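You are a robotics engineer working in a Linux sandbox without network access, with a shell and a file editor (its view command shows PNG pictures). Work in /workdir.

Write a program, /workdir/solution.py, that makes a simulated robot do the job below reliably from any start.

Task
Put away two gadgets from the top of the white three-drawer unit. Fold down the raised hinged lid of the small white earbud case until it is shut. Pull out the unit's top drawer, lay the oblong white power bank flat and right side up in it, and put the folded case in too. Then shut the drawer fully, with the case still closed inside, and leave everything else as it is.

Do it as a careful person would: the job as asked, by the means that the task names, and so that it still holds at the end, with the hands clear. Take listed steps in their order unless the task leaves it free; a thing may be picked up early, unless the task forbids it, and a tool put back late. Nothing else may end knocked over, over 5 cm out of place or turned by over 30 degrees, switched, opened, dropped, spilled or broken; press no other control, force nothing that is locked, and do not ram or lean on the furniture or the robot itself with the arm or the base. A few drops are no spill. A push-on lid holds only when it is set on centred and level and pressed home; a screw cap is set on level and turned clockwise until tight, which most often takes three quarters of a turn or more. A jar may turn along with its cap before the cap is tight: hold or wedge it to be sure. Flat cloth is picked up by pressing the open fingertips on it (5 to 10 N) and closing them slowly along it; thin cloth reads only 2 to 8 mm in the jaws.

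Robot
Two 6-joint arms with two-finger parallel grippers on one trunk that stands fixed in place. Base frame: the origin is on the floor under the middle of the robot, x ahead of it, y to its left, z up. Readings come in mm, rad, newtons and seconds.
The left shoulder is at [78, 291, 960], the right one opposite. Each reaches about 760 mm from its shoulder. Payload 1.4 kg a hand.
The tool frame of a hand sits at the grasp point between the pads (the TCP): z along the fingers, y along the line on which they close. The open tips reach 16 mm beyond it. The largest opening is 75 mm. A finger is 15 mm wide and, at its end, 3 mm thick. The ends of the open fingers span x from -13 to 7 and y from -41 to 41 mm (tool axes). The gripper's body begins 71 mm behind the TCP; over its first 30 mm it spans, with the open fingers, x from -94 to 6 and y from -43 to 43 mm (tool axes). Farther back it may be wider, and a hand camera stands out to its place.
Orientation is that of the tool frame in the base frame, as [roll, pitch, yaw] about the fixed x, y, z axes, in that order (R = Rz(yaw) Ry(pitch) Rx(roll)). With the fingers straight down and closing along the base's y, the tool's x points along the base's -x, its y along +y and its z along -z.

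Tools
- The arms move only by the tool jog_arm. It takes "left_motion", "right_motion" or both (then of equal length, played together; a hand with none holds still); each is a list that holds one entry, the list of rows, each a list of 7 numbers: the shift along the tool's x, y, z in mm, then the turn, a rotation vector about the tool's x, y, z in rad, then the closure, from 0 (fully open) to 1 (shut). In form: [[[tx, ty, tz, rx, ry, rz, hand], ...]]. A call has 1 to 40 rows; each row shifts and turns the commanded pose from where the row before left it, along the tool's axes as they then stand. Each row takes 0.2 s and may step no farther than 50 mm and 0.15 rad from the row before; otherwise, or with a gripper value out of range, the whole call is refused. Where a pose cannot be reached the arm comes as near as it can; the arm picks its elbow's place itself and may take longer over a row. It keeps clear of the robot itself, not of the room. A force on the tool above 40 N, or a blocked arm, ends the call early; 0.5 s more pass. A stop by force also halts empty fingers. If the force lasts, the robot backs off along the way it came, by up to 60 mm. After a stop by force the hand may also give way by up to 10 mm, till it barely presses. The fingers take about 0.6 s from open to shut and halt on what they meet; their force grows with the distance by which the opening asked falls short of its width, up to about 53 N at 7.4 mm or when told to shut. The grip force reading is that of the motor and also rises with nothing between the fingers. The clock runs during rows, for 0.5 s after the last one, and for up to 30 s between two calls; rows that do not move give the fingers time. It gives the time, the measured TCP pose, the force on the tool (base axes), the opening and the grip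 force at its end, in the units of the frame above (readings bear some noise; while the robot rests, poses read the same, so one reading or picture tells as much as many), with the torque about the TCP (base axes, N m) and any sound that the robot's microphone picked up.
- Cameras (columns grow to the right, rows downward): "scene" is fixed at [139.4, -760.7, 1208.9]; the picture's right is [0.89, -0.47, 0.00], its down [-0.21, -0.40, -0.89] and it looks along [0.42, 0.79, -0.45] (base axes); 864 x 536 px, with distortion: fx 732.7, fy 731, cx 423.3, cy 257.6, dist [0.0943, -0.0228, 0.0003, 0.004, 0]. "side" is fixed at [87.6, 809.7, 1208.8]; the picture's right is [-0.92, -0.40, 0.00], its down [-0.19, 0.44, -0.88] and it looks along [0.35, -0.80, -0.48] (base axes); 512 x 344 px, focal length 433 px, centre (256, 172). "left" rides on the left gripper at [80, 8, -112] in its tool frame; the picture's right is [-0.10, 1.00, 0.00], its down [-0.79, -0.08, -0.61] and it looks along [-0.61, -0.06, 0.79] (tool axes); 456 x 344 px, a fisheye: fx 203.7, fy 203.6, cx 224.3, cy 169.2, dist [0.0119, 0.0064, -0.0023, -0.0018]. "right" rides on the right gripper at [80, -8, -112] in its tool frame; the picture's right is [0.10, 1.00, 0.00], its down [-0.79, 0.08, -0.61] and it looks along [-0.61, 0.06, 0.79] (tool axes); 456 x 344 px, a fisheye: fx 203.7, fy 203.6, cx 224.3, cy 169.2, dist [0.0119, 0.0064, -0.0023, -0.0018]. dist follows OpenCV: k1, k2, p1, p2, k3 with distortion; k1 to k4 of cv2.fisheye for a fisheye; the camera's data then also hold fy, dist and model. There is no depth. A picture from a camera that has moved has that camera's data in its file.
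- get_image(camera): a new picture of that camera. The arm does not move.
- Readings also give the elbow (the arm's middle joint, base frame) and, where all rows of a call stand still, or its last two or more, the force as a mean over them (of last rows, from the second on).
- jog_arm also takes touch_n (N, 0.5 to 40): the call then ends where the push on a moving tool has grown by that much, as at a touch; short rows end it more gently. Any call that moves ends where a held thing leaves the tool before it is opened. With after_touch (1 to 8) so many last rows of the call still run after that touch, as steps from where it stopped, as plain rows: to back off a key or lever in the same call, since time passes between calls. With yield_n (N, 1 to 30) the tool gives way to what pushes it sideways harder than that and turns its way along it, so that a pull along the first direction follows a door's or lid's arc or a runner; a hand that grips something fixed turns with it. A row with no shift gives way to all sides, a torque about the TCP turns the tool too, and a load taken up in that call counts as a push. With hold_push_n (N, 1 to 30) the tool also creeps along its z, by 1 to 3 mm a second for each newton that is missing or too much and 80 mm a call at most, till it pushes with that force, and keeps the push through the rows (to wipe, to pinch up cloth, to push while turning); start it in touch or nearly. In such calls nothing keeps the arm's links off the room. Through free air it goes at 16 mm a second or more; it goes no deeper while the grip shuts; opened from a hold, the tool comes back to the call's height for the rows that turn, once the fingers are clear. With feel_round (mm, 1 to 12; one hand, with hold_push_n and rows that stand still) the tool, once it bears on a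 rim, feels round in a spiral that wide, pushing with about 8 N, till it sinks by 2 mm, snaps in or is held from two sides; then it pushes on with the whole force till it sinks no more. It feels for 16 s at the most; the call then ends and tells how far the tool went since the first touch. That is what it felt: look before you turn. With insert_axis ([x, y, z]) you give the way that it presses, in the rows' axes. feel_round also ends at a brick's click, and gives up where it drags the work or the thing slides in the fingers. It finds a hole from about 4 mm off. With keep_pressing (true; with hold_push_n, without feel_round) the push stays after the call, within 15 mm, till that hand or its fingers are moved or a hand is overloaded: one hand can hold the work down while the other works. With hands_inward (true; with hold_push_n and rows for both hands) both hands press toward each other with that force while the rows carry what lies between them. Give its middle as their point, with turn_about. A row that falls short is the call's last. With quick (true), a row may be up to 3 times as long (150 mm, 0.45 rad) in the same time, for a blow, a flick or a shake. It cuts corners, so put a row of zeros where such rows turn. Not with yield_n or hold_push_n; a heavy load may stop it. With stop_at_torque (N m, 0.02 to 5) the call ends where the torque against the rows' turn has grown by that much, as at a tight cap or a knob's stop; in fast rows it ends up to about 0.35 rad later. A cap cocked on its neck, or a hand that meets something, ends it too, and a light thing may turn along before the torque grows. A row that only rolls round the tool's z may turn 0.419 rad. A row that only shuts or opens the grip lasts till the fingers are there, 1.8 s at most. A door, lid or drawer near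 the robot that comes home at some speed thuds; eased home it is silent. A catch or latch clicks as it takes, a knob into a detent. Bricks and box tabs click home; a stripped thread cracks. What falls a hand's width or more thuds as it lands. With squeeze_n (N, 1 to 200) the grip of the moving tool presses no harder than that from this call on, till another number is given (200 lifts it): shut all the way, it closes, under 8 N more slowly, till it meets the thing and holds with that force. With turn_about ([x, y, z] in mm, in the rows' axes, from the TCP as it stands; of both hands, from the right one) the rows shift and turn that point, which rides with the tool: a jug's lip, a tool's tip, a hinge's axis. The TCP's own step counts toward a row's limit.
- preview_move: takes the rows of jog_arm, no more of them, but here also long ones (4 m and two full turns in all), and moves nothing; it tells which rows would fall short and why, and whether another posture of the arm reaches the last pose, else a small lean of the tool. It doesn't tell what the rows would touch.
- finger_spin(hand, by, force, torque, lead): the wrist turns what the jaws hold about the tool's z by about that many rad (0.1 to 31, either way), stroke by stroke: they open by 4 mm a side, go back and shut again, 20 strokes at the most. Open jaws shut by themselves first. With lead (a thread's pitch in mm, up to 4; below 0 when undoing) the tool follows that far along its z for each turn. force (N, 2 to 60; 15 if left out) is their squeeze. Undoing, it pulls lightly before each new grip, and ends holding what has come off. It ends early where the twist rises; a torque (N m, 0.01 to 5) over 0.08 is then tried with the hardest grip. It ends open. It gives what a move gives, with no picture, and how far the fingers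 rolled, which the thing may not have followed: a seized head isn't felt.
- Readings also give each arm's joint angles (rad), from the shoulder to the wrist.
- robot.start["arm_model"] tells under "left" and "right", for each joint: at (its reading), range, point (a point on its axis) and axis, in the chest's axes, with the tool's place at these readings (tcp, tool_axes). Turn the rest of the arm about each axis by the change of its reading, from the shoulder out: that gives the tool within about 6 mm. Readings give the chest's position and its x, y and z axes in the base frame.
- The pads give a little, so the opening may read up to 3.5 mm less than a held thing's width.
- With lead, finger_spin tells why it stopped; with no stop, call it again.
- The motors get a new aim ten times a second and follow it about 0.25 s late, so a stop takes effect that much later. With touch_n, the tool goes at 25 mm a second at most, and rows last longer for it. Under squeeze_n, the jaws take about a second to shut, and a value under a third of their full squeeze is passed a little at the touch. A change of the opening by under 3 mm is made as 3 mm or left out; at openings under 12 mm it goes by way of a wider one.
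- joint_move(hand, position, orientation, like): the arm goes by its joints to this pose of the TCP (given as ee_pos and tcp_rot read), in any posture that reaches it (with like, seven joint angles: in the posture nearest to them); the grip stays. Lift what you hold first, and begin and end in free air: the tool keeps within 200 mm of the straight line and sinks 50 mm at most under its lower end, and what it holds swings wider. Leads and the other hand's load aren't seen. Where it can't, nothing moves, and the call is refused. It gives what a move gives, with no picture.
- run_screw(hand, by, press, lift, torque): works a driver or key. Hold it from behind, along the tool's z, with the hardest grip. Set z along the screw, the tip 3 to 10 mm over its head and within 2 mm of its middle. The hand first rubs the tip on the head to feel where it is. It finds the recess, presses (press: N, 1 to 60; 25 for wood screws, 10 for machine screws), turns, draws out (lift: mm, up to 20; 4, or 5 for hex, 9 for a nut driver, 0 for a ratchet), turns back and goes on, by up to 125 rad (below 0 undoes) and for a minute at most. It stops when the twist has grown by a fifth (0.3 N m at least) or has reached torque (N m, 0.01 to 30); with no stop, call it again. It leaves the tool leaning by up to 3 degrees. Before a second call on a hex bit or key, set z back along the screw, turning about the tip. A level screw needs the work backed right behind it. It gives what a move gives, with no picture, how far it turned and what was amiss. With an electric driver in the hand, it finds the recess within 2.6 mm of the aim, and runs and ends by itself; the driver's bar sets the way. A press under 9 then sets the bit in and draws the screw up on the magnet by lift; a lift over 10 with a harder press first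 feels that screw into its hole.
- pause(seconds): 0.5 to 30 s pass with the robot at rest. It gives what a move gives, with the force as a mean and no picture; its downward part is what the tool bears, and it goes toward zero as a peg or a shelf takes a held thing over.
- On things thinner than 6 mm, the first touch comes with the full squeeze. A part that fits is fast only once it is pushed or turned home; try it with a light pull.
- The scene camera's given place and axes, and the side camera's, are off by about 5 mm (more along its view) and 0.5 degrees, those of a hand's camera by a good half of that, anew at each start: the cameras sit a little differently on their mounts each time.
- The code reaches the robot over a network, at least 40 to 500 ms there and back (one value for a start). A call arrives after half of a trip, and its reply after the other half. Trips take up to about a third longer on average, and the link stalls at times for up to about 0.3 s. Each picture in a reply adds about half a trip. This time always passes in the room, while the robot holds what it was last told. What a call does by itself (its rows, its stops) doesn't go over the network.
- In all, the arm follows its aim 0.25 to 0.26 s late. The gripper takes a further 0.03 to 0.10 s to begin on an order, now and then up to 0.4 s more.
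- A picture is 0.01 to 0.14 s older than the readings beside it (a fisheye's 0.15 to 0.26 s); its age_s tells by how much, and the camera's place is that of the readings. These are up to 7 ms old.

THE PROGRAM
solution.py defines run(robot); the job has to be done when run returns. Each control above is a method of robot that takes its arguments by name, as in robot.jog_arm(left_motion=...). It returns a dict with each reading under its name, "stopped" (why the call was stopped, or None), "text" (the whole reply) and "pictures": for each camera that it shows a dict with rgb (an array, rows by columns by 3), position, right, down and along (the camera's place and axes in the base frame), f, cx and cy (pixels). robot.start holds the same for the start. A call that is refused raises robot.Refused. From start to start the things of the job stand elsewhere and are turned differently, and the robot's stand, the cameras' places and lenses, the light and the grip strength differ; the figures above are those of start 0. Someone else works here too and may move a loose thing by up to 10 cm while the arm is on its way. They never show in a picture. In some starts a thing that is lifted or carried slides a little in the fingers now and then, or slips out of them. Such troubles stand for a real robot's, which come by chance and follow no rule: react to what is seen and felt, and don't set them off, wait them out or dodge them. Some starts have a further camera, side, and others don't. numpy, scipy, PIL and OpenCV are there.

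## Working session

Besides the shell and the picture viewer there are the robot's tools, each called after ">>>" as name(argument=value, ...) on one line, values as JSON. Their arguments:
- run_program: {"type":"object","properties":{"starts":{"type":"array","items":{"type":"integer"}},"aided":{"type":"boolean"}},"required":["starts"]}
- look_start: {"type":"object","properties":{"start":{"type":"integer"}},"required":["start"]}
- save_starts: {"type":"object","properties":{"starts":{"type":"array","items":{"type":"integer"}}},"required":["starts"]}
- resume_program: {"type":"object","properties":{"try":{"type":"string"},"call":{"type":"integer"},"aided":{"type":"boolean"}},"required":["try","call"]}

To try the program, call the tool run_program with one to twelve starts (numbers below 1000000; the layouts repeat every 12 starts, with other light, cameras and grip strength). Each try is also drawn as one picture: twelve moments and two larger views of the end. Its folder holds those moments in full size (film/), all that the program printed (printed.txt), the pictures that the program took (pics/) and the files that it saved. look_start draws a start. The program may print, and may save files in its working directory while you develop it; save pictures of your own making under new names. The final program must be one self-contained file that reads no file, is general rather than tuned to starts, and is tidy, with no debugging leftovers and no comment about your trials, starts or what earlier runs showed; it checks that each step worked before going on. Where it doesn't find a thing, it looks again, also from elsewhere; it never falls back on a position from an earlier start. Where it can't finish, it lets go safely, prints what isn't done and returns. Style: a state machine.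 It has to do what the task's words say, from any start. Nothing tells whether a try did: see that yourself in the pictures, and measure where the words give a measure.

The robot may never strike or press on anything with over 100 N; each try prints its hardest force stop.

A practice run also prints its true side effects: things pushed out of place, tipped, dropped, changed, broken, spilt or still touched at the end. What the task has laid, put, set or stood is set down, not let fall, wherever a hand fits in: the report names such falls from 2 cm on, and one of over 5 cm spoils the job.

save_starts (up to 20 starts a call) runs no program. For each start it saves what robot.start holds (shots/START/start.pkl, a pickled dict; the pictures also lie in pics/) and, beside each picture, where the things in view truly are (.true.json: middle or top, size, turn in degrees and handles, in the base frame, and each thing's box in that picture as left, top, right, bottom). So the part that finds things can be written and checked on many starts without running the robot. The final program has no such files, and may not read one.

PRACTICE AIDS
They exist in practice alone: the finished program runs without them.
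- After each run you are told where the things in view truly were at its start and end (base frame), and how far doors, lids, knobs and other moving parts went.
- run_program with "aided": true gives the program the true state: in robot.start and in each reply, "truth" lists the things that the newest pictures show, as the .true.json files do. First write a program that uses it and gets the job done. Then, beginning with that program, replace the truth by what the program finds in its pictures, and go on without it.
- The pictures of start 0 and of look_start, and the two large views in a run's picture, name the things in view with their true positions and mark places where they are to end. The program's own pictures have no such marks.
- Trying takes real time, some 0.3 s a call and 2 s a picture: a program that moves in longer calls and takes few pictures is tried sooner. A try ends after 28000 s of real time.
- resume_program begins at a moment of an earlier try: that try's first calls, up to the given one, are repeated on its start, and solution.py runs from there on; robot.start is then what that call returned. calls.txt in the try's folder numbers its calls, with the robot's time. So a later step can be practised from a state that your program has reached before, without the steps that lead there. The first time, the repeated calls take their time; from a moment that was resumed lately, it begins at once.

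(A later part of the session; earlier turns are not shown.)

```bash
cd /workdir; cat src/a_geo.py src/b_edges.py src/c_view.py
```

```text
"""Put the earbud case and the power bank away in the top drawer of the white unit.

Everything is planned in the unit's frame: the origin lies on the floor under the middle of
the front edge of its top, x points into the unit, y to its left, z up. Millimetres, radians.
"""
from collections import Counter
from contextlib import suppress
from dataclasses import dataclass, field, replace
from enum import Enum, auto
from itertools import product

import cv2
import numpy as np
from scipy.spatial.transform import Rotation

X, Y, Z = EYE = np.eye(3)
NONE = np.zeros(3)
DOWN = np.diag([-1.0, 1.0, -1.0])       # fingers down, closing along y, camera on the -x side
rad = np.radians

# Shape of the unit
TOP_Z, SLAB_Z, DEPTH, HALF_WIDTH, BODY_HALF = 700.0, 670.6, 324.7, 219.3, 215.5
FRONT_X, FRONT_HALF, FRONT_Z = (-11.9, -1.1), 203.0, (468.0, 647.4)
FLOOR_Z, TUB_X, TUB_Z, INNER_HALF = 464.0, 13.0, 622.0, 190.0
BAR, BAR_HALF, BAR_RADIUS, DRAWER_PITCH = np.array([-35.6, 10.0, 584.6]), 60.0, 4.6, 208.1

# Shape of the gadgets: x across, y along; the hinge of the case is on its +x side
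BANK, DISPLAY = np.array([35.0, 85.0, 14.0]), np.array([19.6, 49.8])
CASE, TRAY_HEIGHT, WALL, LID_THICKNESS = np.array([46.0, 60.0, 22.0]), 18.0, 3.0, 4.0

# Shape of the robot
FULL_OPENING = 75.0
FINGERTIP = np.array([4.0, 0.0, 16.0])
PLATFORM = ((-95, -445, 785), (175, 445, 875))      # with the margin that the robot keeps to it

# Ways of working
FOLD_OPENING, BAR_OPENING, SPARE_OPENING = 18.0, 24.0, 28.0
HOVER, CARRY_Z, SAFE_Z = 32.0, TOP_Z + 45, 800.0
SHUT_SLIDE, WIDE_SLIDE, NEAR_X = 2.5, 190.0, 55.0
HANDHOLDS = BAR, np.array([np.mean(FRONT_X), BAR[1], FRONT_Z[1] + 2])       # the handle, the top of the front


class Trouble(Exception):
    """A step could not be done as planned."""


class OutOfReach(Trouble):
    """No arm can take the poses that a step needs."""


class Lost(Trouble):
    """A gadget is not to be seen from any viewpoint."""


# ---------------------------------------------------------------- geometry

def norm(v):
    return np.linalg.norm(v, axis=-1)


def normed(v):
    return v / (norm(v)[..., None] + 1e-12)


def dot(a, b):
    return np.einsum('...i,...i', a, b)


def turn(vector):
    """Rotation matrices of rotation vectors."""
    vector = np.asarray(vector, float)
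    return Rotation.from_rotvec(vector.reshape(-1, 3)).as_matrix().reshape(vector.shape + (3,))


def turn_vector(matrix):
    return Rotation.from_matrix(matrix.reshape(-1, 3, 3)).as_rotvec().reshape(matrix.shape[:-1])


def about(axis, angle):
    return turn(np.multiply.outer(angle, axis))


def pose(place=NONE, axes=EYE):
    """Homogeneous matrices of places and orientations."""
    place, axes = np.asarray(place, float), np.asarray(axes, float)
    out = np.zeros(np.broadcast_shapes(place.shape[:-1], axes.shape[:-2]) + (4, 4))
    out[..., :3, :3], out[..., :3, 3], out[..., 3, 3] = axes, place, 1
    return out


def nudge(six):
    return pose(six[:3], turn(six[3:6]))


def shifted(frame, by):
    return pose(by) @ frame


def carry(frame, points):
    """Points of a frame in the axes that the frame is given in."""
    return np.asarray(points, float) @ frame[:3, :3].T + frame[:3, 3]


def between(a, b, shares):
    """Poses on the straight way from a to b."""
    spin = turn_vector(a[:3, :3].T @ b[:3, :3])
    return pose(a[:3, 3] + np.outer(shares, b[:3, 3] - a[:3, 3]), a[:3, :3] @ turn(np.outer(shares, spin)))


inverse = np.linalg.inv


@dataclass
class Box:
    low: tuple
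    high: tuple
    frame: np.ndarray = field(default_factory=pose)

    def distance(self, points):
        local = carry(inverse(self.frame), points)
        gap = np.maximum(np.subtract(self.low, local), local - np.array(self.high))
        return norm(np.maximum(gap, 0)) + np.minimum(gap.max(-1), 0)

    def hides(self, points, eye, shrink=2.0):
        """Whether the lines from the points to the eye pass through the box."""
        local = inverse(self.frame)
        start = carry(local, points)
        way = carry(local, eye) - start + 1e-9
        a, b = (np.add(self.low, shrink) - start) / way, (np.subtract(self.high, shrink) - start) / way
        return np.minimum(np.maximum(a, b).min(-1), 1) > np.maximum(np.minimum(a, b).max(-1), 0)


def unit_boxes(slide):
    """The solid parts of the unit with its top drawer out by so much."""
    front, back = FRONT_X[0] - slide, FRONT_X[1] - slide
    boxes = [Box((0, -HALF_WIDTH, SLAB_Z), (DEPTH, HALF_WIDTH, TOP_Z)),
             Box((front, -FRONT_HALF, FRONT_Z[0]), (back, FRONT_HALF, FRONT_Z[1])),
             Box((back, -FRONT_HALF, FLOOR_Z), (TUB_X - slide, FRONT_HALF, TUB_Z)),
             Box((back, -FRONT_HALF, FLOOR_Z - 12), (DEPTH, FRONT_HALF, FLOOR_Z)),
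             Box((0, -BODY_HALF, 0), (DEPTH, BODY_HALF, FLOOR_Z))]
    for low, high in ((INNER_HALF, BODY_HALF), (-BODY_HALF, -INNER_HALF)):
        boxes.append(Box((0, low, FLOOR_Z), (DEPTH, high, SLAB_Z)))
        boxes.append(Box((back, max(low, -FRONT_HALF), FLOOR_Z), (0, min(high, FRONT_HALF), TUB_Z)))
    return boxes


# ---------------------------------------------------------------- edge models
# A model is a table with one row for each point on an edge. The edge may be rounded, and the
# picture is expected to get darker across it toward OUT (SIGN -1: brighter, 0: either). It shows
# only while the camera lies on the SEEN side of one face and not on the HIDDEN side of another.

POINT, ALONG, OUT, SEEN, HIDDEN = (slice(i, i + 3) for i in range(0, 15, 3))
RADIUS, SIGN = 15, 16


def edge(a, b, count, out=NONE, seen=NONE, hidden=NONE, radius=0.0, sign=1):
    a, b = np.array(a, float), np.array(b, float)
    points = a + np.outer((np.arange(count) + 0.5) / count, b - a)
    return np.hstack([points, np.tile([*normed(b - a), *out, *seen, *hidden, radius, sign], (count, 1))])


def outline(low, high, radius, counts, without=()):
    """The silhouette edges of a rounded box, but for those beside the faces in 'without'."""
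    low, high, rows = np.add(low, radius), np.subtract(high, radius), []
    for k, s, t in product(range(3), (-1, 1), (-1, 1)):
        one, other = s * EYE[k - 1], t * EYE[k - 2]
        if counts[k] and not any(dot(one + other, face) > 0 for face in without):
            start = np.where(one + other > 0, high, low)
            end = start + (high - low) * EYE[k]
            rows += [edge(start, end, counts[k], one + other, one, other, radius),
                     edge(start, end, counts[k], one + other, other, one, radius)]
    return np.vstack(rows)


def rectangle(size, height, sign):
    """The border of a level patch, but for its corners."""
    rows = []
    for k, s in product((0, 1), (-1, 1)):
        middle, half = s * EYE[k] * size[k] / 2 + Z * height, EYE[1 - k] * (size[1 - k] / 2 - 3)
        rows.append(edge(middle - half, middle + half, int(size[1 - k] / 5), s * EYE[k], Z, sign=sign))
    return np.vstack(rows)


def dark_rod(a, b, count):
    return np.vstack([edge(p, q, count, radius=BAR_RADIUS, sign=-1) for p, q in ((a, b), (b, a))])


def placed(model, frame):
    model = model.copy()
    model[:, POINT] = carry(frame, model[:, POINT])
    for part in (ALONG, OUT, SEEN, HIDDEN):
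        model[:, part] = model[:, part] @ frame[:3, :3].T
    return model


def silhouette(model, eye):
    """The model's edge points as seen from the eye, the way across each, and which show."""
    sight = normed(eye - model[..., POINT])
    across = normed(np.cross(model[..., ALONG], sight))
    across *= np.where(dot(across, model[..., OUT]) < 0, -1, 1)[..., None]
    shows = (dot(sight, model[..., SEEN]) >= 0) & (dot(sight, model[..., HIDDEN]) <= 0)
    shows &= np.abs(dot(sight, model[..., ALONG])) < 0.97
    return model[..., POINT] + across * model[..., RADIUS, None], across, shows


def handle_edges(level):
    middle = BAR - Z * DRAWER_PITCH * level
    ends = [middle + Y * BAR_HALF * s for s in (-1, 1)]
    posts = [dark_rod(end + X * 6, end + X * 21, 3) for end in ends]
    return np.vstack([dark_rod(ends[0] + Y * 8, ends[1] - Y * 8, 10), *posts])


BODY_EDGES = np.vstack([
    outline((0, -HALF_WIDTH, SLAB_Z), (DEPTH, HALF_WIDTH, TOP_Z), 7, (24, 32, 0)),
    outline((0, -BODY_HALF, 60), (DEPTH, BODY_HALF, FLOOR_Z), 1, (0, 0, 10), [X]),
    handle_edges(1), handle_edges(2)])
DRAWER_EDGES = np.vstack([
    outline((FRONT_X[0], -FRONT_HALF, FRONT_Z[0]), (FRONT_X[1], FRONT_HALF, FRONT_Z[1]), 2, (0, 28, 10), [-Z]),
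    handle_edges(0)])


def unit_edges(slide):
    return np.vstack([BODY_EDGES, placed(DRAWER_EDGES, pose(-X * slide))])


def lid_frame(angle):
    return pose((CASE[0] / 2, 0, TRAY_HEIGHT), about(Y, angle))


LID_PLATE = (-CASE[0], -CASE[1] / 2, 1), (0, CASE[1] / 2, LID_THICKNESS), 1.4
RAISED_LID_EDGES = outline(*LID_PLATE, (6, 10, 0), [X]) * np.r_[np.ones(SIGN), 0]
RIM_EDGES = rectangle(CASE[:2] - 2 * WALL, TRAY_HEIGHT, -1)
SHUT_CASE_EDGES = placed(outline(*LID_PLATE, (9, 12, 0)), lid_frame(0))
BANK_OUTLINE = outline(BANK * (-0.5, -0.5, 0), BANK * (0.5, 0.5, 1), 4.3, (4, 8, 0))
BANK_EDGES = np.vstack([rectangle(DISPLAY, BANK[2], -1), BANK_OUTLINE])


def open_case_edges(lid):
    return np.vstack([RIM_EDGES, placed(RAISED_LID_EDGES, lid_frame(lid))])


def finger_edges(opening):
    """Outline of the two dark fingers, in the tool's frame."""
    inner = [(-8.2, 0, 13), (-18.9, 0, 0), (-28.6, 0, -15), (-38.7, 0, -30)]
    outer = [(7, 2.2, 13), (7, 4.2, 0), (7, 7.8, -15), (7, 14.3, -30), (7, 20.9, -45), (7, 22.7, -62)]
    rows = []
    for side, (line, out) in product((-1, 1), ((inner, -Y), (outer, Y))):
        points = (np.array(line) + Y * opening / 2) * (1, side, 1)
        rows += [edge(a, b, 5, out * side, sign=-1) for a, b in zip(points, points[1:])]
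    return np.vstack(rows)


# ---------------------------------------------------------------- pictures

def sample(image, pixels):
    flat = pixels.reshape(-1, pixels.shape[-2], 2).astype(np.float32)
    values = cv2.remap(image, flat[..., 0], flat[..., 1], cv2.INTER_LINEAR)
    return values.reshape(pixels.shape[:-1] + image.shape[2:])


class View:
    """One picture, with the pose of its camera and a mask of the pixels that count."""

    def __init__(self, picture):
        self.lens = picture
        axes = np.array([picture['right'], picture['down'], picture['along']], float).T
        self.pose = pose(picture['position'], Rotation.from_matrix(axes).as_matrix())
        grey = np.log(np.asarray(picture['rgb'], np.float32).mean(2) + 8)
        self.grey = cv2.GaussianBlur(grey, (0, 0), 0.8)
        self.mask = np.zeros(grey.shape, np.float32)
        self.mask[3:-3, 3:-3] = 1
        self.fisheye = picture.get('model') == 'fisheye'
        if self.fisheye:
            rows, columns = np.indices(grey.shape)
            self.mask[np.hypot(columns - picture['cx'], rows - picture['cy']) > 1.05 * picture['f']] = 0

    @property
    def eye(self):
        return self.pose[:3, 3]

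    def blur(self, length, point):
        """So many mm at a point, in pixels."""
        return length * self.lens['f'] / norm(self.eye - point)

    def project(self, points, camera=None):
        camera = self.pose if camera is None else camera
        x, y, z = np.moveaxis((points - camera[:3, 3]) @ camera[:3, :3], -1, 0)
        k = [*self.lens.get('dist', ()), 0, 0, 0, 0, 0]
        if self.fisheye:
            r = np.hypot(x, y) + 1e-9
            angle = np.arctan2(r, z)
            scale = angle * np.polyval([k[3], k[2], k[1], k[0], 1], np.minimum(angle, 1.5) ** 2) / r
            u, v = x * scale, y * scale
        else:
            u, v = (np.clip(w / np.maximum(z, 1e-3), -1.2, 1.2) for w in (x, y))
            r = u * u + v * v
            scale = np.polyval([k[4], k[1], k[0], 1], r)
            u, v = (u * scale + 2 * k[2] * u * v + k[3] * (r + 2 * u * u),
                    v * scale + 2 * k[3] * u * v + k[2] * (r + 2 * v * v))
        return np.stack([u * self.lens['f'] + self.lens['cx'],
                         v * self.lens.get('fy', self.lens['f']) + self.lens['cy']], -1)

    def blank(self, corners, camera=None, margin=3):
        """Take a convex body out of the pixels that count."""
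        corners = np.asarray(corners, float)
        points = np.vstack([corners + (corner - corners) * share for corner in corners for share in (0, 0.35)])
        hull = cv2.convexHull(np.round(self.project(points, camera)).astype(np.int32))
        cv2.fillConvexPoly(self.mask, hull, 0)
        cv2.polylines(self.mask, [hull], True, 0, 2 * margin + 1)

    def blank_gripper(self, mount, opening):
        finger = np.array([(7, 0, 17), (-4, 0, 17), (7, 3, 17), (7, 22, -45), (7, 23, -71), (7, 0, -71), (-75, 0, -62)])
        for side in (-1, 1):
            self.blank((finger + Y * opening / 2) * (1, side, 1), mount)
        self.blank(list(product((7,), (-20, opening / 2 + 23), (-61, -75))), mount)
        self.blank(list(product((7, -94), (-60, 60), (-73, -130))), mount)

    def trace(self, model, blocks=(), camera=None):
        """Where the model's edges fall in the picture, the way they get darker, and which show."""
        camera = self.pose if camera is None else camera
        points, across, shows = silhouette(model, camera[:3, 3])
        for box in blocks:
            shows &= ~box.hides(points, camera[:3, 3])
        pixels = self.project(points, camera)
        along = normed(self.project(points + model[:, ALONG], camera) - pixels)
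        darker = along[:, ::-1] * (-1, 1)
        outward = np.sign(dot(self.project(points + across, camera) - pixels, darker))
        darker *= np.where(model[:, SIGN] < 0, -outward, outward)[:, None]
        return pixels, darker, shows & (sample(self.mask, pixels) > 0.99)

    def seek(self, pixels, darker, either, reach):
        """The best step in brightness near each pixel: how far off it lies, and its weight."""
        steps = np.arange(-reach - 1, reach + 1.1, 0.5)
        line = pixels[:, None] + darker[:, None] * steps[:, None]
        left, middle, right = (sample(self.grey, line + darker[:, None, ::-1] * (-k, k)) for k in (-1.5, 0, 1.5))
        profile, askew, steps = (left + middle + right) / 3, np.abs(left - right)[:, 2:-2] / 3, steps[2:-2]
        slope = profile[:, :-2] - profile[:, 2:]
        slope[either] = np.abs(slope[either])
        before, peak, after = slope[:, :-2], slope[:, 1:-1], slope[:, 2:]
        offset = steps + 0.25 * np.clip((before - after) / np.minimum(before - 2 * peak + after, -1e-6), -1, 1)
        peak = np.where(peak >= np.maximum(np.maximum(before, after), np.maximum(3 * askew, 0.012)), peak, 0)
        best = np.arange(len(peak)), np.argmax(peak * np.exp(-0.85 * (steps / reach) ** 2), 1)
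        return offset[best], np.minimum(peak[best] / 0.035, 1)

    def slopes(self, blur):
        """For each pixel the way in which the picture gets darker across the nearest edge, if that is near and clear."""
        grey = cv2.GaussianBlur(self.grey, (0, 0), 0.5 * blur)
        slope = -np.dstack([cv2.Sobel(grey, -1, 1, 0), cv2.Sobel(grey, -1, 0, 1)]) / 8
        size, way, pixels = norm(slope), normed(slope), np.dstack(np.indices(grey.shape)[::-1])
        crest = size >= np.maximum(np.maximum(sample(size, pixels + way), sample(size, pixels - way)), 0.003)
        distance, nearest = cv2.distanceTransformWithLabels(np.uint8(~crest), cv2.DIST_L2, 5, labelType=cv2.DIST_LABEL_PIXEL)
        fading = np.exp(-0.125 * (distance / blur) ** 2) * self.mask
        return (slope / (size + 0.005)[..., None])[crest][nearest - 1] * fading[..., None]

    def sweep(self, model, xs, ys, yaws, blur, blocks=()):
        """How well the upright model fits at each place and yaw: the sum of its edges, and their number."""
        step, slopes = xs[1] - xs[0], self.slopes(blur)
        points = model[:, POINT] + normed(model[:, OUT]) * model[:, RADIUS, None]
        pad = int(norm(points[:, :2]).max() / step) + 2
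        wide = np.meshgrid(*(v[0] + step * np.arange(-pad, len(v) + pad) for v in (xs, ys)), indexing='ij')
        kinds, kind_of = np.unique(np.c_[np.round(points[:, 2]), model[:, 3:]], axis=0, return_inverse=True)
        total, count = np.zeros((2, len(yaws), len(xs), len(ys)), np.float32)
        for height in np.unique(kinds[:, 0]):
            plane = np.dstack([*wide, np.full_like(wide[0], height)])
            pixels, sight = self.project(plane), normed(self.eye - plane).astype(np.float32)
            slope, valid = sample(slopes, pixels), sample(self.mask, pixels) > 0.99
            for box in blocks:
                valid &= ~box.hides(plane, self.eye)
            darker = np.dstack([dot(self.project(plane + axis) - pixels, slope) for axis in EYE])
            sideways, strength = np.cross(sight, normed(darker).astype(np.float32)), dot(slope, slope)
            for k, (i, yaw) in product(np.flatnonzero(kinds[:, 0] == height), enumerate(yaws)):
                spin = about(Z, yaw).astype(np.float32)
                along, out, seen, hidden = kinds[k, 1:13].reshape(4, 3).astype(np.float32) @ spin.T
                shows = valid & (sight @ seen >= 0) & (sight @ hidden <= 0)
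                fit = sideways @ along * np.where(sight @ np.cross(out, along) < 0, -1, 1)
                fit = strength * (fit ** 2 / (1.01 - (sight @ along) ** 2)) ** 2 * (shows & (fit * kinds[k, -1] >= 0))
                for a, b in np.round(points[kind_of.ravel() == k] @ spin[:2].T / step).astype(int) + pad:
                    total[i] += fit[a:a + len(xs), b:b + len(ys)]
                    count[i] += shows[a:a + len(xs), b:b + len(ys)]
        return total, count

    def aim(self, model, blocks, limit=rad(10), step=rad(0.7)):
        """The turn of the camera about its own axes that best lays the model on the picture."""
        _, darker, shows = self.trace(model, blocks)
        rays = carry(inverse(self.pose), silhouette(model, self.eye)[0][shows])
        angles, slopes, best = np.arange(-limit, limit + step / 2, step), self.slopes(1.5), (-1, NONE)
        for roll in angles[::2]:
            turns = np.array(list(product(angles, angles, [roll])))
            fit = dot(sample(slopes, self.project(rays @ turn(turns), pose())), darker[shows])
            fit = (np.maximum(fit, 0) ** 2).sum(1)
            best = max(best, (fit.max(), turns[fit.argmax()]), key=lambda item: item[0])
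        return best[1]


@dataclass
class Fit:
    value: np.ndarray
    spread: np.ndarray      # covariance
    counts: np.ndarray      # edge points in view, for each picture
    found: np.ndarray       # those that lie where the model has them
    stray: float            # a price for straying from the prior

    @property
    def share(self):
        return self.found.sum() / max(self.counts.sum(), 1)

    @property
    def merit(self):
        return self.found.sum() - self.stray


def fit_edges(views, scene, prior, spread, reaches, start=None, blocks=()):
    """Least-squares fit of a model to the pictures. scene(value) gives the model and the cameras' poses."""
    root = np.linalg.cholesky(spread)
    state = np.zeros(len(prior)) if start is None else np.linalg.solve(root, start - prior)
    for reach in reaches:
        scenes = [scene(prior + root @ (state + 1e-3 * step)) for step in (0 * state, *np.eye(len(state)))]
        normal, pull, (found, counts) = np.eye(len(state)), -state, np.zeros((2, len(views)))
        for k, view in enumerate(views):
            pixels, darker, shows = view.trace(scenes[0][0], blocks, scenes[0][1][k])
            if not shows.any():
                continue
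            pixels, darker = pixels[shows], darker[shows]
            offset, weight = view.seek(pixels, darker, scenes[0][0][shows, SIGN] == 0, reach)
            moved = [view.project(silhouette(model[shows], cameras[k][:3, 3])[0], cameras[k]) for model, cameras in scenes[1:]]
            slopes = dot(np.array(moved) - pixels, darker) / 1e-3
            found[k], counts[k] = weight[np.abs(offset) < 1.2].sum(), len(pixels)
            weight = weight / (1 + (offset / (0.3 * reach)) ** 2)
            normal, pull = normal + (slopes * weight) @ slopes.T, pull + slopes @ (weight * offset)
        state = state + np.linalg.solve(normal, pull)
    return Fit(prior + root @ state, root @ inverse(normal) @ root.T, counts, found, state @ state / 2)


def variances(*sigmas):
    return np.diag(np.hstack(sigmas).astype(float) ** 2)
```

```bash
cd /workdir; cat src/d_arm.py src/e_gadget.py
```

```text
# ---------------------------------------------------------------- arms

JOINTS = [0, 1, 3, 4, 5, 6]
FRICTION = np.array([4, 11, 10, 10, 6, 5]) / 1000       # a joint comes to rest about so far short of its aim
STRAIGHT = np.array([0, 0, 0.58, 0, 0, 0])              # a nearly straight elbow does not hold its place
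FLEX = np.r_[[1.5] * 3, [rad(0.3)] * 3]                 # error of the tool that differs from look to look


class Arm:
    """One arm: its kinematics, the errors of its readings as the camera shows them, and its moves."""

    def __init__(self, robot, name):
        self.robot, self.name, self.side = robot, name, 1 if name == 'left' else -1
        start, model = robot.start, robot.start['arm_model'][name]
        chest = pose(start['chest position'], np.array(start['chest axes'], float).T)
        self.zero, self.limits = np.array(model['at'])[JOINTS], np.array(model['range'])[JOINTS]
        self.points = carry(chest, np.array(model['point'])[JOINTS])
        self.axes = normed(np.array(model['axis'])[JOINTS] @ chest[:3, :3].T)
        self.tool = chest @ pose(model['tcp'], Rotation.from_matrix(np.array(model['tool_axes']).T).as_matrix())
        tool = pose(start[name + '_ee_pos'], Rotation.from_euler('xyz', start[name + '_tcp_rot']).as_matrix())
        self.given_mount = inverse(tool) @ View(start['pictures'][name]).pose
        self.base = pose()                              # the robot's base in the unit's frame
        self.errors = np.zeros(15)                      # joint offsets, shift of the base, flex at the tool
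        self.spread = variances(rad([1.5, 2.5, 3, 4, 4, 3]), [14] * 3, FLEX)
        self.mount_errors = np.zeros(6), variances([2.5] * 3, [rad(0.3)] * 3)
        self.last_look = None                           # the tool's pose at the last look that fitted
        self.lags = np.array([-FRICTION, FRICTION])     # of each joint after a move down or up
        self.heading = np.zeros(6)
        self.closure = 0.0
        self.adrift = False                             # a row fell short, so the commanded pose is in doubt
        self.read(start)
        self.aim = self.angles.copy()                   # joint angles of the commanded pose

    def read(self, reply):
        self.reply = reply
        self.angles = np.array(reply[self.name + '_joint angles'])[JOINTS]
        self.opening = reply[self.name + '_opening']

    # kinematics

    def chain(self, angles, errors=None):
        """The tool's pose, a point on each joint's axis, and the axes."""
        errors = self.errors if errors is None else errors
        spins = turn((angles + errors[:6] - self.zero)[..., None] * self.axes)
        frame, points, axes = np.broadcast_to(shifted(self.base, errors[6:9]), angles.shape[:-1] + (4, 4)), [], []
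        for k, (point, axis) in enumerate(zip(self.points, self.axes)):
            points.append(frame[..., :3, :3] @ point + frame[..., :3, 3])
            axes.append(frame[..., :3, :3] @ axis)
            frame = frame @ pose(point - spins[..., k, :, :] @ point, spins[..., k, :, :])
        return frame @ self.tool @ nudge(errors[9:15]), np.stack(points, -2), np.stack(axes, -2)

    @property
    def pose(self):
        return self.chain(self.angles)[0]

    @property
    def mount(self):
        return self.given_mount @ nudge(self.mount_errors[0])

    def drawn_in(self, poses, inward, up):
        """Poses moved level toward the shoulder, and up."""
        way = normed((carry(self.base, self.points[1]) - poses[..., :3, 3]) * (1, 1, 0))
        return shifted(poses, way * inward + Z * up)

    def solve(self, goals, seed=None):
        """Joint angles for tool poses, and the room that each leaves to the joints' limits (below 0: out of reach)."""
        seed = np.array([0.5, 1.0, 1.3, 0.3, 1.57, 0.0]) if seed is None else seed
        angles = np.broadcast_to(seed, (len(goals), 6)).copy()
        active, miss = np.arange(len(goals)), np.zeros(len(goals))
        for _ in range(25):
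            tool, points, axes = self.chain(angles[active])
            place, goal = tool[:, :3, 3], goals[active]
            error = np.hstack([goal[:, :3, 3] - place, 200 * turn_vector(goal[:, :3, :3] @ tool[:, :3, :3].mT)])
            slopes = np.concatenate([np.cross(axes, place[:, None] - points), 200 * axes], -1)
            step = np.linalg.solve(slopes @ slopes.mT + 20 * np.eye(6), slopes @ error[..., None])[..., 0]
            step /= np.maximum(1, np.abs(step).max(1, keepdims=True) / 0.4)
            angles[active], miss[active] = np.clip(angles[active] + step, *self.limits.T), norm(error)
            active = active[miss[active] > 0.2]
            if not len(active):
                break
        room = np.minimum(angles - self.limits[:, 0] - STRAIGHT, self.limits[:, 1] - angles).min(1)
        return angles, np.where(miss < 1, room, -1)

    def spheres(self, angles, opening):
        """Balls that cover the hand, but for its fingertips, and the forearm."""
        half = opening / 2
        hand = [(88, 8 * self.side, -119, 21), (45, 8 * self.side, -119, 9), (-44, 0, -122, 36), (-44, 0, -175, 34)]
        for s in (-1, 1):
            hand += [(-3, s * (half + 7), -30, 10), (-3, s * (half + 12), -58, 11), (-45, s * (half + 5), -42, 8),
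                     (-85, s * (half + 11), -66, 12), (-80, s * 30, -86, 15), (-8, s * 30, -86, 15)]
        hand = np.array(hand, float)
        tool, points, axes = self.chain(angles)
        elbow, wrist, motor = points[..., 2, :], points[..., 3, :], points[..., 4, :]
        rise = np.cross(normed(wrist - elbow), axes[..., 2, :])
        arm = [motor + 24 * axes[..., 4, :] * np.sign(dot(axes[..., 4, :], motor - points[..., 5, :]))[..., None], wrist]
        arm += [elbow + (wrist - elbow) * k + rise * 50 * (1 - k) for k in (0.25, 0.5, 0.75)]
        centres = hand[:, :3] @ tool[..., :3, :3].mT + tool[..., None, :3, 3]
        return np.concatenate([centres, np.stack(arm, -2)], -2), np.r_[hand[:, 3], 41, 42, 36, 36, 36]

    def clearance(self, angles, opening, boxes):
        centres, radii = self.spheres(angles, opening)
        boxes = [*boxes, Box(*PLATFORM, shifted(self.base, self.errors[6:9]))]
        return np.min([(box.distance(centres) - radii).min(-1) for box in boxes], 0)

    def strain(self, poses, opening, boxes, margin=25.0):
        """A cost for tool poses, which grows near the joints' limits and near the boxes."""
        angles, room = self.solve(poses.reshape(-1, 4, 4))
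        cost = crowding(room, 0.04, 0.3) + crowding(self.clearance(angles, opening, boxes), 0.3 * margin, margin)
        return cost.reshape(poses.shape[:-2])

    # moves

    def jog(self, aims, **options):
        """Command the joint angles one after the other, as rows of tool steps."""
        frames = self.chain(np.vstack([self.aim, aims]), 0 * self.errors)[0]
        rows = []
        for a, b in zip(frames, frames[1:]):
            whole = inverse(a) @ b
            count = int(max(norm(whole[:3, 3]) / 45, norm(turn_vector(whole[:3, :3])) / 0.14)) + 1
            way = between(a, b, np.linspace(0, 1, count + 1))
            rows += [[*s[:3, 3].tolist(), *turn_vector(s[:3, :3]).tolist(), self.closure] for s in inverse(way[:-1]) @ way[1:]]
        for first in range(0, len(rows), 40):
            self.read(self.robot.jog_arm(**{self.name + '_motion': [rows[first:first + 40]]}, **options))
            self.adrift |= any('out of reach' in key for key in self.reply)
            if self.reply['stopped']:
                self.aim = self.angles.copy()
                raise Trouble(f'the {self.name} arm was stopped: {self.reply["stopped"]}')
        self.aim = np.array(aims[-1])

    def follow(self, path, free=True):
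        """Pass through joint angles, each aimed beyond by what friction will hold back."""
        aims, last = [], self.angles
        for angles in path:
            self.heading = np.where(np.abs(angles - last) > 0.0015, np.sign(angles - last), self.heading)
            last = np.where(np.abs(angles - last) > 0.0015, angles, last)
            aims.append(angles + self.lags.mean(0) + self.heading * np.diff(self.lags, axis=0)[0] / 2)
        start = self.angles
        self.jog(np.clip(aims, *self.limits.T))
        if free and not self.adrift and self.angles[2] > STRAIGHT[2] + 0.1:
            for k in np.flatnonzero((self.angles - start) * self.heading > 0.004):
                row = int(self.heading[k] > 0)
                self.lags[row, k] += 0.35 * np.clip(self.aim[k] - self.angles[k] - self.lags[row, k], -0.012, 0.012)

    def track(self, goals, step):
        """Joint angles along straight lines through tool poses, about a step (mm) apart and slower at the ends."""
        goals = np.array([self.pose, *goals])
        lengths = [max(norm(b[:3, 3] - a[:3, 3]), 250 * norm(turn_vector(a[:3, :3].T @ b[:3, :3])), 0.1)
                   for a, b in zip(goals, goals[1:])]
        marks = np.r_[0, np.cumsum(lengths)]
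        places = np.interp(eased(marks[-1] / step) * marks[-1], marks, np.arange(len(goals)))
        poses = [between(goals[k], goals[k + 1], [s - k])[0] for s in places for k in [min(int(s), len(goals) - 2)]]
        angles, room = self.solve(np.array(poses), self.angles)
        if room.min() < -0.25:
            raise Trouble(f'the {self.name} arm cannot reach along the way')
        return angles

    def glide(self, *goals, step=12.0, free=True):
        self.follow(self.track(goals, step), free)

    def anchor(self):
        """Command the pose that the arm is at, in the robot's own terms."""
        reply, self.aim, self.adrift = self.reply, self.angles.copy(), False
        self.read(self.robot.joint_move(hand=self.name, position=list(reply[self.name + '_ee_pos']),
                                        orientation=list(reply[self.name + '_tcp_rot']),
                                        like=list(reply[self.name + '_joint angles'])))

    def swing(self, angles):
        """Go to joint angles by turning the joints evenly."""
        if self.adrift:
            self.anchor()
        way = angles - self.angles
        if np.abs(way).max() > 0.03:
            self.follow(self.angles + np.outer(eased(np.abs(way * (1.5, 1.5, 1.3, 1, 1, 0.8)).max() / 0.11), way))

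    def miss(self, goal):
        return carry(self.pose, FINGERTIP) - carry(goal, FINGERTIP)

    def enter(self, goal, back, tolerance):
        """Come to a pose in a straight line from so far back; try again, aimed off by the miss, if it misses."""
        aim = goal
        for _ in range(3):
            self.glide(shifted(aim, back), aim, step=6, free=False)
            if norm(self.miss(goal)) < tolerance:
                return
            aim = shifted(aim, -np.clip(0.6 * self.miss(goal), -4, 4))
            self.glide(shifted(self.pose, 1.3 * back), step=8, free=False)
        raise Trouble(f'the {self.name} hand does not get to its place')

    def press(self, way, behind, limit):
        """Creep on till something holds the hand back by so many mm, and tell whether it did."""
        start, stride = self.pose, 3.5
        step = self.solve(shifted(start, way * stride)[None], self.angles)[0][0] - self.angles
        for asked in np.arange(stride, limit + stride, stride):
            self.jog(np.clip(self.aim + np.outer((0.25, 0.5, 0.75, 1), step), *self.limits.T))
            if asked - dot(carry(self.pose, FINGERTIP) - carry(start, FINGERTIP), way) > behind:
                return True
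        return False

    def relax(self):
        """Stop pushing on whatever the hand touches."""
        aim = self.angles + self.lags.mean(0)
        self.jog([(self.aim + aim) / 2, aim])

    def grip(self, opening, **options):
        self.closure = float(np.clip(1 - opening / FULL_OPENING, 0, 1))
        self.jog([self.aim] * 2, **options)

    def rest(self):
        for _ in range(4):
            before = self.pose
            self.read(self.robot.pause(seconds=0.5))
            if norm(self.miss(before)) < 1.5:
                return


def crowding(room, least, ample):
    """A cost that is nil with ample room and infinite with too little."""
    return np.where(room > least, 4 * np.maximum(1 - room / ample, 0) ** 2, np.inf)


def eased(steps):
    """Shares of a way, in about so many even steps, that start and end slowly."""
    even = max(int(np.ceil(steps - 1.6)), 0)
    sizes = np.r_[0.4, np.ones(even), 0.6, 0.3, 0.1]
    return np.cumsum(sizes) / sizes.sum()



# ---------------------------------------------------------------- gadgets

@dataclass
class Gadget:
    name: str
    size: np.ndarray
    lids: tuple                 # the lid angles at which to search for it
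    frame: np.ndarray = None    # at the middle of the underside, where it was last seen
    lid: float = 0.0
    laid: bool = False          # it has been set down in the drawer
    misses: int = 0             # tries to pick it up since it was last held or drawn near

    def edges(self, lid):
        return BANK_EDGES if self.size is BANK else open_case_edges(lid) if lid else SHUT_CASE_EDGES

    @property
    def yaw(self):
        return np.arctan2(self.frame[1, 0], self.frame[0, 0])

    @property
    def corners(self):
        """Its corners and the middles of its level edges and faces."""
        return np.array(list(product((-0.5, 0, 0.5), (-0.5, 0, 0.5), (0, 1)))) * self.size

    @property
    def in_drawer(self):
        return self.frame is not None and self.frame[2, 3] < SLAB_Z

    @property
    def box(self):
        return Box(self.corners[0], self.corners[-1] + Z * CASE[0] * np.sin(self.lid), self.frame)

    def apart(self, other):
        """How far the two outlines lie from each other."""
        corners = carry(self.frame, self.corners)[:, None] - carry(other.frame, other.corners)
        return norm(corners).min(1).max()
```

```bash
cd /workdir; cat src/f_plan.py src/g_eyes.py
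```

```text
# ---------------------------------------------------------------- plans

def hand_axes(yaw, lean, cant=0.0):
    """With no yaw the fingers close along y, lean toward +x and cant toward +y."""
    return about(Z, yaw) @ about(X, cant) @ about(Y, -np.asarray(lean)) @ DOWN


def tip_poses(points, axes):
    return pose(points - axes @ FINGERTIP, axes)


def grid(*ranges):
    return np.array(list(product(*ranges)), float).T


def cheapest(options, what):
    """The plan of least cost among (cost, plan) pairs."""
    cost, plan = min(options, key=lambda option: option[0], default=(np.inf, None))
    if not np.isfinite(cost):
        raise OutOfReach(f'no arm can {what}')
    return plan


def lid_stroke(case, axes, angles):
    """Tool poses that draw the lid along: first the fingers' edge bears on its rim, then the tips on its face."""
    axes = case.frame[:3, :3].T @ axes
    lean = np.arctan2(axes[..., 0, 2], -axes[..., 2, 2])
    poses = []
    for angle in angles:
        over_rim = np.clip((angle + lean - np.pi / 2) / 0.2 + 0.5, 0, 1)[..., None]
        on_lid = carry(lid_frame(angle), (-CASE[0], 0, LID_THICKNESS)) + (1 - over_rim) * 14 * lid_frame(angle)[:3, 0]
        on_finger = np.array([7.0, 0.0, 16.0]) - over_rim * 14 * Z
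        poses.append(case.frame @ pose(on_lid - (axes @ on_finger[..., None])[..., 0], axes))
    return np.array(poses)


def plan_fold(arms, case, boxes):
    """The arm, the hand's axes and the way behind the lid."""
    yaw, lean = grid(rad(np.arange(-180, 180, 15)), rad(np.arange(0, 56, 5)))
    axes, options = hand_axes(case.yaw + yaw, lean), []
    stroke = lid_stroke(case, axes, [case.lid, 0])
    stroke[0, :, :3, 3] += 10 * case.frame[:3, 0] + 6 * Z
    for arm in arms:
        cost = arm.strain(stroke, FOLD_OPENING, boxes).sum(0) + 6 * np.sin(yaw) ** 2 + lean ** 2
        options.append((cost.min(), (arm, axes[cost.argmin()])))
    return cheapest(options, 'reach behind the lid')


def plan_stroke(arms, start, ends):
    """The arm that moves the drawer, the hand's first and last pose, and where the drawer ends."""
    lean, cant = grid(rad(np.arange(-20, 46, 5)), rad(np.arange(-10, 36, 5)))
    change = np.subtract.outer(lean, lean) ** 2 + np.subtract.outer(cant, cant) ** 2
    options = []
    for arm, side, handhold in product(arms, (-1, 1), HANDHOLDS):
        def strain(slide):
            poses = pose(handhold - X * slide, hand_axes(side * np.pi / 2, lean, -side * cant))
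            cost = arm.strain(np.array([poses, poses @ pose(-Z * 40), poses @ pose(-Z * 80)]), 0, []).max(0)
            cost += arm.strain(poses, BAR_OPENING, unit_boxes(slide), 6)
            return poses, cost + lean ** 2 + (cant ** 2 if handhold is BAR else 5 + 30 * cant ** 2)

        first, first_cost = strain(start)
        for rank, end in enumerate(ends if np.isfinite(first_cost).any() else ()):
            last, last_cost = strain(end)
            cost = np.add.outer(first_cost, last_cost) + 5 * change + rank
            i, k = np.unravel_index(cost.argmin(), cost.shape)
            options.append((cost[i, k], (arm, first[i], last[k], end)))
    return cheapest(options, 'move the drawer')


@dataclass
class Grasp:
    arm: Arm
    approach: np.ndarray    # the tool's pose in the gadget's frame before the fingers close
    hold: np.ndarray        # the same once the pads have squared the gadget
    width: float

    @property
    def opening(self):
        return min(self.width + SPARE_OPENING, FULL_OPENING)

    @property
    def holds(self):
        return abs(self.arm.opening - self.width + 1) < 5


def way_up(frames):
    """Frames on the way straight up from the top or from the drawer's floor."""
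    rise = CARRY_Z - frames[..., 2, 3].min()
    return np.array([shifted(frames, Z * height) for height in np.linspace(0, rise, int(rise / 30) + 1)])


def gap_to(boxes, points):
    """The least distance from each set of points to any of the boxes."""
    return np.min([np.full(points.shape[:-1], np.inf), *(box.distance(points) for box in boxes)], (0, -1))


def rank_grasps(arms, gadget, slide, others):
    """The best grasps that can be reached, each with its cost."""
    options = []
    for arm, quarter in product(arms, range(4)):
        width, length = gadget.size[1 - quarter % 2], gadget.size[quarter % 2]
        if width > FULL_OPENING - 10:
            continue
        opening = min(width + SPARE_OPENING, FULL_OPENING)
        skews = rad(np.arange(-24, 25, 6)) if width < 50 else rad([-6, 0, 6])
        skew, lean, along = grid(skews, rad(np.arange(-15, 56, 5)), np.array([-0.15, 0, 0.15]) * length)
        points = np.outer(along + 4 * np.tan(lean), about(Z, quarter * np.pi / 2) @ X) + 3 * Z
        approaches, holds = (tip_poses(points, hand_axes(quarter * np.pi / 2 + off, lean)) for off in (skew, 0 * skew))
        poses = gadget.frame @ approaches
        tips = grid((4, -12), np.array([-1, 1]) * (opening / 2 + 3), (16, 0)).T
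        cost = crowding(gap_to(others, tips @ poses[:, :3, :3].mT + poses[:, None, :3, 3]), 4, 15)
        cost += arm.strain(way_up(gadget.frame)[:, None] @ approaches, opening, unit_boxes(slide) + others).max(0)
        cost += 1.5 * np.abs(poses[:, 0, 1]) + (skew / rad(15)) ** 2 + lean ** 2 + (6 * along / length) ** 2
        ranks = np.argsort(cost)[:np.isfinite(cost).sum()]
        best_of_each_lean = ranks[np.sort(np.unique(lean[ranks], return_index=True)[1])]
        options += [(cost[k], Grasp(arm, approaches[k], holds[k], width)) for k in best_of_each_lean[:3]]
    return sorted(options, key=lambda option: option[0])[:9]


def plan_lay(grasp, gadget, slide, others):
    """The cost and the gadget's frame at the best place on the drawer's floor."""
    x, y, yaw = grid(-slide / 2 + np.arange(-24, 25, 12), np.arange(-120, 121, 20), rad(np.arange(0, 360, 15)))
    frames = pose(np.c_[x, y, np.full_like(x, FLOOR_Z)], about(Z, yaw))
    corners = gadget.corners @ frames[:, :3, :3].mT + frames[:, None, :3, 3]
    gap = np.min([-corners[..., 0], corners[..., 0] + slide - TUB_X, INNER_HALF - np.abs(corners[..., 1])], (0, 2))
    cost = crowding(np.minimum(gap, gap_to(others, corners)), 20, 55)
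    cost += 0.3 * np.abs((yaw - gadget.yaw + np.pi) % (2 * np.pi) - np.pi) + np.abs(y - gadget.frame[1, 3]) / 200
    if all(box.frame[2, 3] > SLAB_Z for box in others):     # leave the middle, which both arms reach, to the other gadget
        cost += 8 * np.maximum(1 - np.abs(y - 10) / 130, 0)
    boxes = unit_boxes(slide) + others
    cost += grasp.arm.strain(frames @ grasp.hold, grasp.opening, boxes, 35)
    best = np.argsort(cost)[:150]
    cost = cost[best] + 2 * grasp.arm.strain(way_up(frames[best])[2:] @ grasp.hold, grasp.opening, boxes, 35).max(0)
    return cost.min(), frames[best[cost.argmin()]]


def plan_stow(arms, gadget, slide, others):
    """A grasp of the gadget, and the place in the drawer at which that grasp can set it down."""
    options = []
    for cost, grasp in rank_grasps(arms, gadget, slide, others):
        if gadget.in_drawer:
            more, frame = 0, gadget.frame @ grasp.approach @ inverse(grasp.hold)
        else:
            more, frame = plan_lay(grasp, gadget, slide, others)
        options.append((cost + 0.5 * more, (grasp, frame)))
    return cheapest(options, f'take the {gadget.name} to the drawer')


def way_to_front(arms, gadget, slide, others):
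    """A short, free way over the top to a place in front from which the gadget can be stowed."""
    places = grid(NEAR_X + np.array([0, 20, 40]), np.arange(-120, 121, 20), [TOP_Z]).T
    ways = (places - gadget.frame[:3, 3]) * (1, 1, 0)
    gaps = gap_to(others, carry(gadget.frame, gadget.corners) + np.multiply.outer(np.linspace(0.4, 1, 4), ways)[:, :, None])
    askew = np.abs(normed(ways) @ gadget.frame[:3, :2]).min(1)
    cost = crowding(gaps.min(0), 2, 8) + crowding(gaps[-1], 2, 20) + crowding(norm(ways), 20, 30)
    cost += places[:, 0] * (75 + np.abs(ways[:, 1])) / 1500 + 8 * askew ** 2      # other things stand at the back
    for k in np.argsort(cost)[:min(np.isfinite(cost).sum(), 12)]:
        with suppress(OutOfReach):
            plan_stow(arms, replace(gadget, frame=shifted(gadget.frame, ways[k])), slide, others)
            return ways[k]
    raise OutOfReach(f'there is no better place for the {gadget.name}')


def plan_drag(arms, gadget, way, boxes):
    """The arm, and its tool's pose in the gadget's frame with the fingertips hooked over the rear edge."""
    across = np.abs(way @ gadget.frame[:3, :2]).argmax()
    rear, side = -np.sign(way @ gadget.frame[:3, across]) * gadget.frame[:3, across], gadget.frame[:3, 1 - across]
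    yaw, lean, beyond, aside = grid(rad(np.arange(-90, 91, 15)), rad(np.arange(10, 51, 5)), (-18, -10, -4, 3, 10), (-0.3, 0, 0.3))
    tips = np.outer(gadget.size[across] / 2 + beyond, rear) + np.outer(aside * gadget.size[1 - across], side)
    poses, options = tip_poses(tips + carry(gadget.frame, Z * (gadget.size[2] - 6)), hand_axes(yaw, lean)), []
    for arm in arms:
        cost = arm.strain(np.array([poses, shifted(poses, way)]), FOLD_OPENING, boxes, 18).max(0)
        cost += lean ** 2 - beyond / 3 + 6 * np.abs(aside) - 2 * np.cos(yaw - np.arctan2(rear[1], rear[0]))
        options.append((cost.min(), (arm, inverse(gadget.frame) @ poses[cost.argmin()])))
    return cheapest(options, f'reach behind the {gadget.name}')


# ---------------------------------------------------------------- looking

class Eyes:
    """The cameras, and what they have shown of the unit."""

    def __init__(self, robot, arms):
        self.robot, self.arms = robot, arms
        self.slide, self.slide_doubt = 6.0, 10.0        # how far the top drawer is out
        self.fixed = {}                         # pose of each fixed camera in the unit's frame

    def picture(self, camera):
        return View(self.robot.get_image(camera=camera)['pictures'][camera])

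    def find_unit(self, views):
        """Place the robot and the fixed cameras in the unit's frame."""
        xs, ys, yaws = np.arange(320, 761, 8.0), np.arange(-344, 345, 8.0), rad(np.arange(-39, 40, 3))
        model = unit_edges(self.slide)
        model = model[np.abs(model[:, ALONG] @ Z) < 0.5][::2]
        doubts = [[5] * 3 + [rad(3 if view.fisheye else 0.4)] * 3 for view in views.values()]
        best = None
        for view in views.values():
            total, count = view.sweep(model, xs, ys, yaws, view.blur(4, (xs.mean(), 0, TOP_Z)))
            k, i, j = np.unravel_index((total / (count + 30)).argmax(), total.shape)

            def scene(value):
                base = inverse(pose((*value[:2], 0), about(Z, value[2])))
                return unit_edges(value[3]), [base @ v.pose @ nudge(value[4 + 6 * n:]) for n, v in enumerate(views.values())]

            fit = fit_edges(list(views.values()), scene, np.r_[xs[i], ys[j], yaws[k], self.slide, np.zeros(6 * len(views))],
                            variances(15, 15, rad(3), self.slide_doubt, *doubts), (12, 10, 8, 6, 4, 3, 2, 2),
                            blocks=unit_boxes(self.slide))
            if best is None or fit.share > best[0].share:
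                best = fit, scene(fit.value)[1]
        fit, cameras = best
        if fit.share < 0.4 or fit.counts.sum() < 60:
            raise Trouble('the drawer unit was not found')
        self.slide, self.slide_doubt = fit.value[3], 2.0
        self.fixed = {name: self.fit_fixed(views[name], camera) for name, camera in zip(views, cameras) if not views[name].fisheye}
        for arm in self.arms:
            arm.base = inverse(pose((*fit.value[:2], 0), about(Z, fit.value[2])))

    def fit_fixed(self, view, camera):
        """The pose of a fixed camera. Several tilts are tried, as the edges of the top are easily mixed up."""
        model, blocks = unit_edges(self.slide), unit_boxes(self.slide)
        fits = [fit_edges([view], lambda value: (model, [camera @ nudge(value)]), np.zeros(6),
                          variances([8] * 3, [rad(0.7)] * 3), (4, 3, 2, 2), np.r_[NONE, tilt * X], blocks)
                for tilt in rad(np.arange(-1, 1.1, 0.25))]
        return camera @ nudge(max(fits, key=lambda fit: fit.merit).value)

    def look_fixed(self):
        views = []
        for name, camera in self.fixed.items():
            views.append(self.picture(name))
            views[-1].pose = camera
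        return views

    def look(self, arm, held=None):
        """A picture from the hand. The unit's edges in it tell where the hand and the drawer truly are."""
        arm.rest()
        view = self.picture(arm.name)
        if arm.closure == 0:
            self.fit_mount(arm, view)
        view.blank_gripper(arm.mount, arm.opening)

        def scene(value):
            return unit_edges(value[15]), [arm.chain(arm.angles, value[:15])[0] @ arm.mount]

        moved = np.inf if arm.last_look is None else np.abs(arm.angles - arm.last_look).sum()
        kept = np.r_[np.ones(9), np.full(6, np.exp(-moved / 0.5))]
        prior, spread = np.r_[kept * arm.errors, self.slide], variances(np.zeros(15), self.slide_doubt)
        spread[:15, :15] = arm.spread * np.outer(kept, kept) + variances(np.zeros(9), np.sqrt(1.02 - kept[9:] ** 2) * FLEX)
        start, blocks = prior.copy(), unit_boxes(self.slide) + ([held] if held else [])
        if arm.last_look is None:
            view.pose = scene(prior)[1][0]
            flex = arm.mount @ pose(NONE, turn(view.aim(unit_edges(self.slide), blocks))) @ inverse(arm.mount)
            start[9:15] = np.r_[flex[:3, 3], turn_vector(flex[:3, :3])]
        fit = max((fit_edges([view], scene, prior, spread, (*wide, 5, 4, 3, 2, 2), start, blocks)
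                   for wide in ((), (10, 8, 6), (20, 18, 14, 10, 7))), key=lambda fit: fit.merit)
        if fit.share > 0.4 and fit.counts.sum() > 25:
            arm.errors, arm.spread, arm.last_look = fit.value[:15], fit.spread[:15, :15], arm.angles
            self.slide, self.slide_doubt = fit.value[15], max(np.sqrt(fit.spread[15, 15]), 1.0)
        view.pose = arm.pose @ arm.mount
        return view

    @staticmethod
    def fit_mount(arm, view):
        """Learn from the open fingers how the camera sits on the hand."""
        model = finger_edges(FULL_OPENING)
        fit = fit_edges([view], lambda value: (model, [arm.given_mount @ nudge(value)]), *arm.mount_errors, (7, 5, 3, 2))
        if fit.share > 0.4:
            arm.mount_errors = fit.value, fit.spread

    def fit_gadget(self, gadget, views, doubt, reaches):
        """The gadget as it best fits the pictures near where it is thought to be, and the evidence for it."""
        def scene(value):
            cameras = [view.pose @ pose((*shift, 0)) for view, shift in zip(views, value[7:].reshape(-1, 2))]
            return placed(gadget.edges(gadget.lid and value[6]), gadget.frame @ nudge(value)), cameras

        fit = fit_edges(views, scene, np.r_[np.zeros(6), gadget.lid, np.zeros(2 * len(views))],
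                        variances(doubt, rad(12), [1.2] * 2 * len(views)), reaches, blocks=unit_boxes(self.slide))
        evidence = np.maximum(fit.found - 0.45 * fit.counts, 0).sum()
        return evidence, replace(gadget, frame=gadget.frame @ nudge(fit.value), lid=gadget.lid and fit.value[6])

    def search(self, gadget, lids, views, low, high):
        """Sightings of the gadget standing within a level rectangle, with the evidence for each."""
        xs, ys = (np.arange(low[k], high[k] + 3, 3.0) for k in (0, 1))
        middle, sightings = np.add(low, high) / 2, []
        for lid in lids:
            model, score = placed(gadget.edges(lid), pose(middle * Z)), 0
            yaws = rad(np.arange(-90, 270 if lid else 90, 6))
            for view in views:
                total, count = view.sweep(model, xs, ys, yaws, view.blur(1.5, middle), unit_boxes(self.slide))
                score = score + total / (count + 15)
            for _ in range(4):
                k, i, j = np.unravel_index(score.argmax(), score.shape)
                score[:, max(i - 3, 0):i + 4, max(j - 3, 0):j + 4] = -1
                guess = replace(gadget, frame=pose((xs[i], ys[j], middle[2]), about(Z, yaws[k])), lid=lid)
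                sightings.append(self.fit_gadget(guess, views, (4, 4, 1.5, 0.005, 0.005, 0.1), (4, 3, 3, 2, 2)))
        return sightings

    def search_near(self, gadget, lids, views):
        middle = np.r_[gadget.frame[:2, 3], FLOOR_Z if gadget.in_drawer else TOP_Z]
        return self.search(gadget, lids, views, middle - 30 * (X + Y), middle + 30 * (X + Y))

    def search_all(self, gadget, views):
        sightings = self.search(gadget, gadget.lids, views, (0, -HALF_WIDTH, TOP_Z), (DEPTH - 40, HALF_WIDTH, TOP_Z))
        if self.slide > 60:
            sightings += self.search(gadget, gadget.lids, views, (TUB_X - self.slide, -INNER_HALF, FLOOR_Z), (80, INNER_HALF, FLOOR_Z))
        return sightings

    @staticmethod
    def believe(gadget, sightings, least):
        """Take over the best sighting, if there is enough evidence for it and little for anything else."""
        evidence, best = max(sightings, key=lambda sighting: sighting[0])
        rival = max((more for more, other in sightings if other.apart(best) > 20 or bool(other.lid) != bool(best.lid)), default=0)
        if evidence < max(least, 1.4 * rival):
            return False
        if gadget.frame is not None and not best.lid and dot(best.frame[:3, 0], gadget.frame[:3, 0]) < 0:
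            best.frame = best.frame @ pose(NONE, about(Z, np.pi))
        gadget.frame, gadget.lid = best.frame, best.lid
        return True

    def find(self, gadget, views):
        """Search for the gadget where it was, then everywhere."""
        least = 13 if gadget.size is BANK else 18
        return (gadget.frame is not None and self.believe(gadget, self.search_near(gadget, gadget.lids, views), least)
                or self.believe(gadget, self.search_all(gadget, views), least))
```

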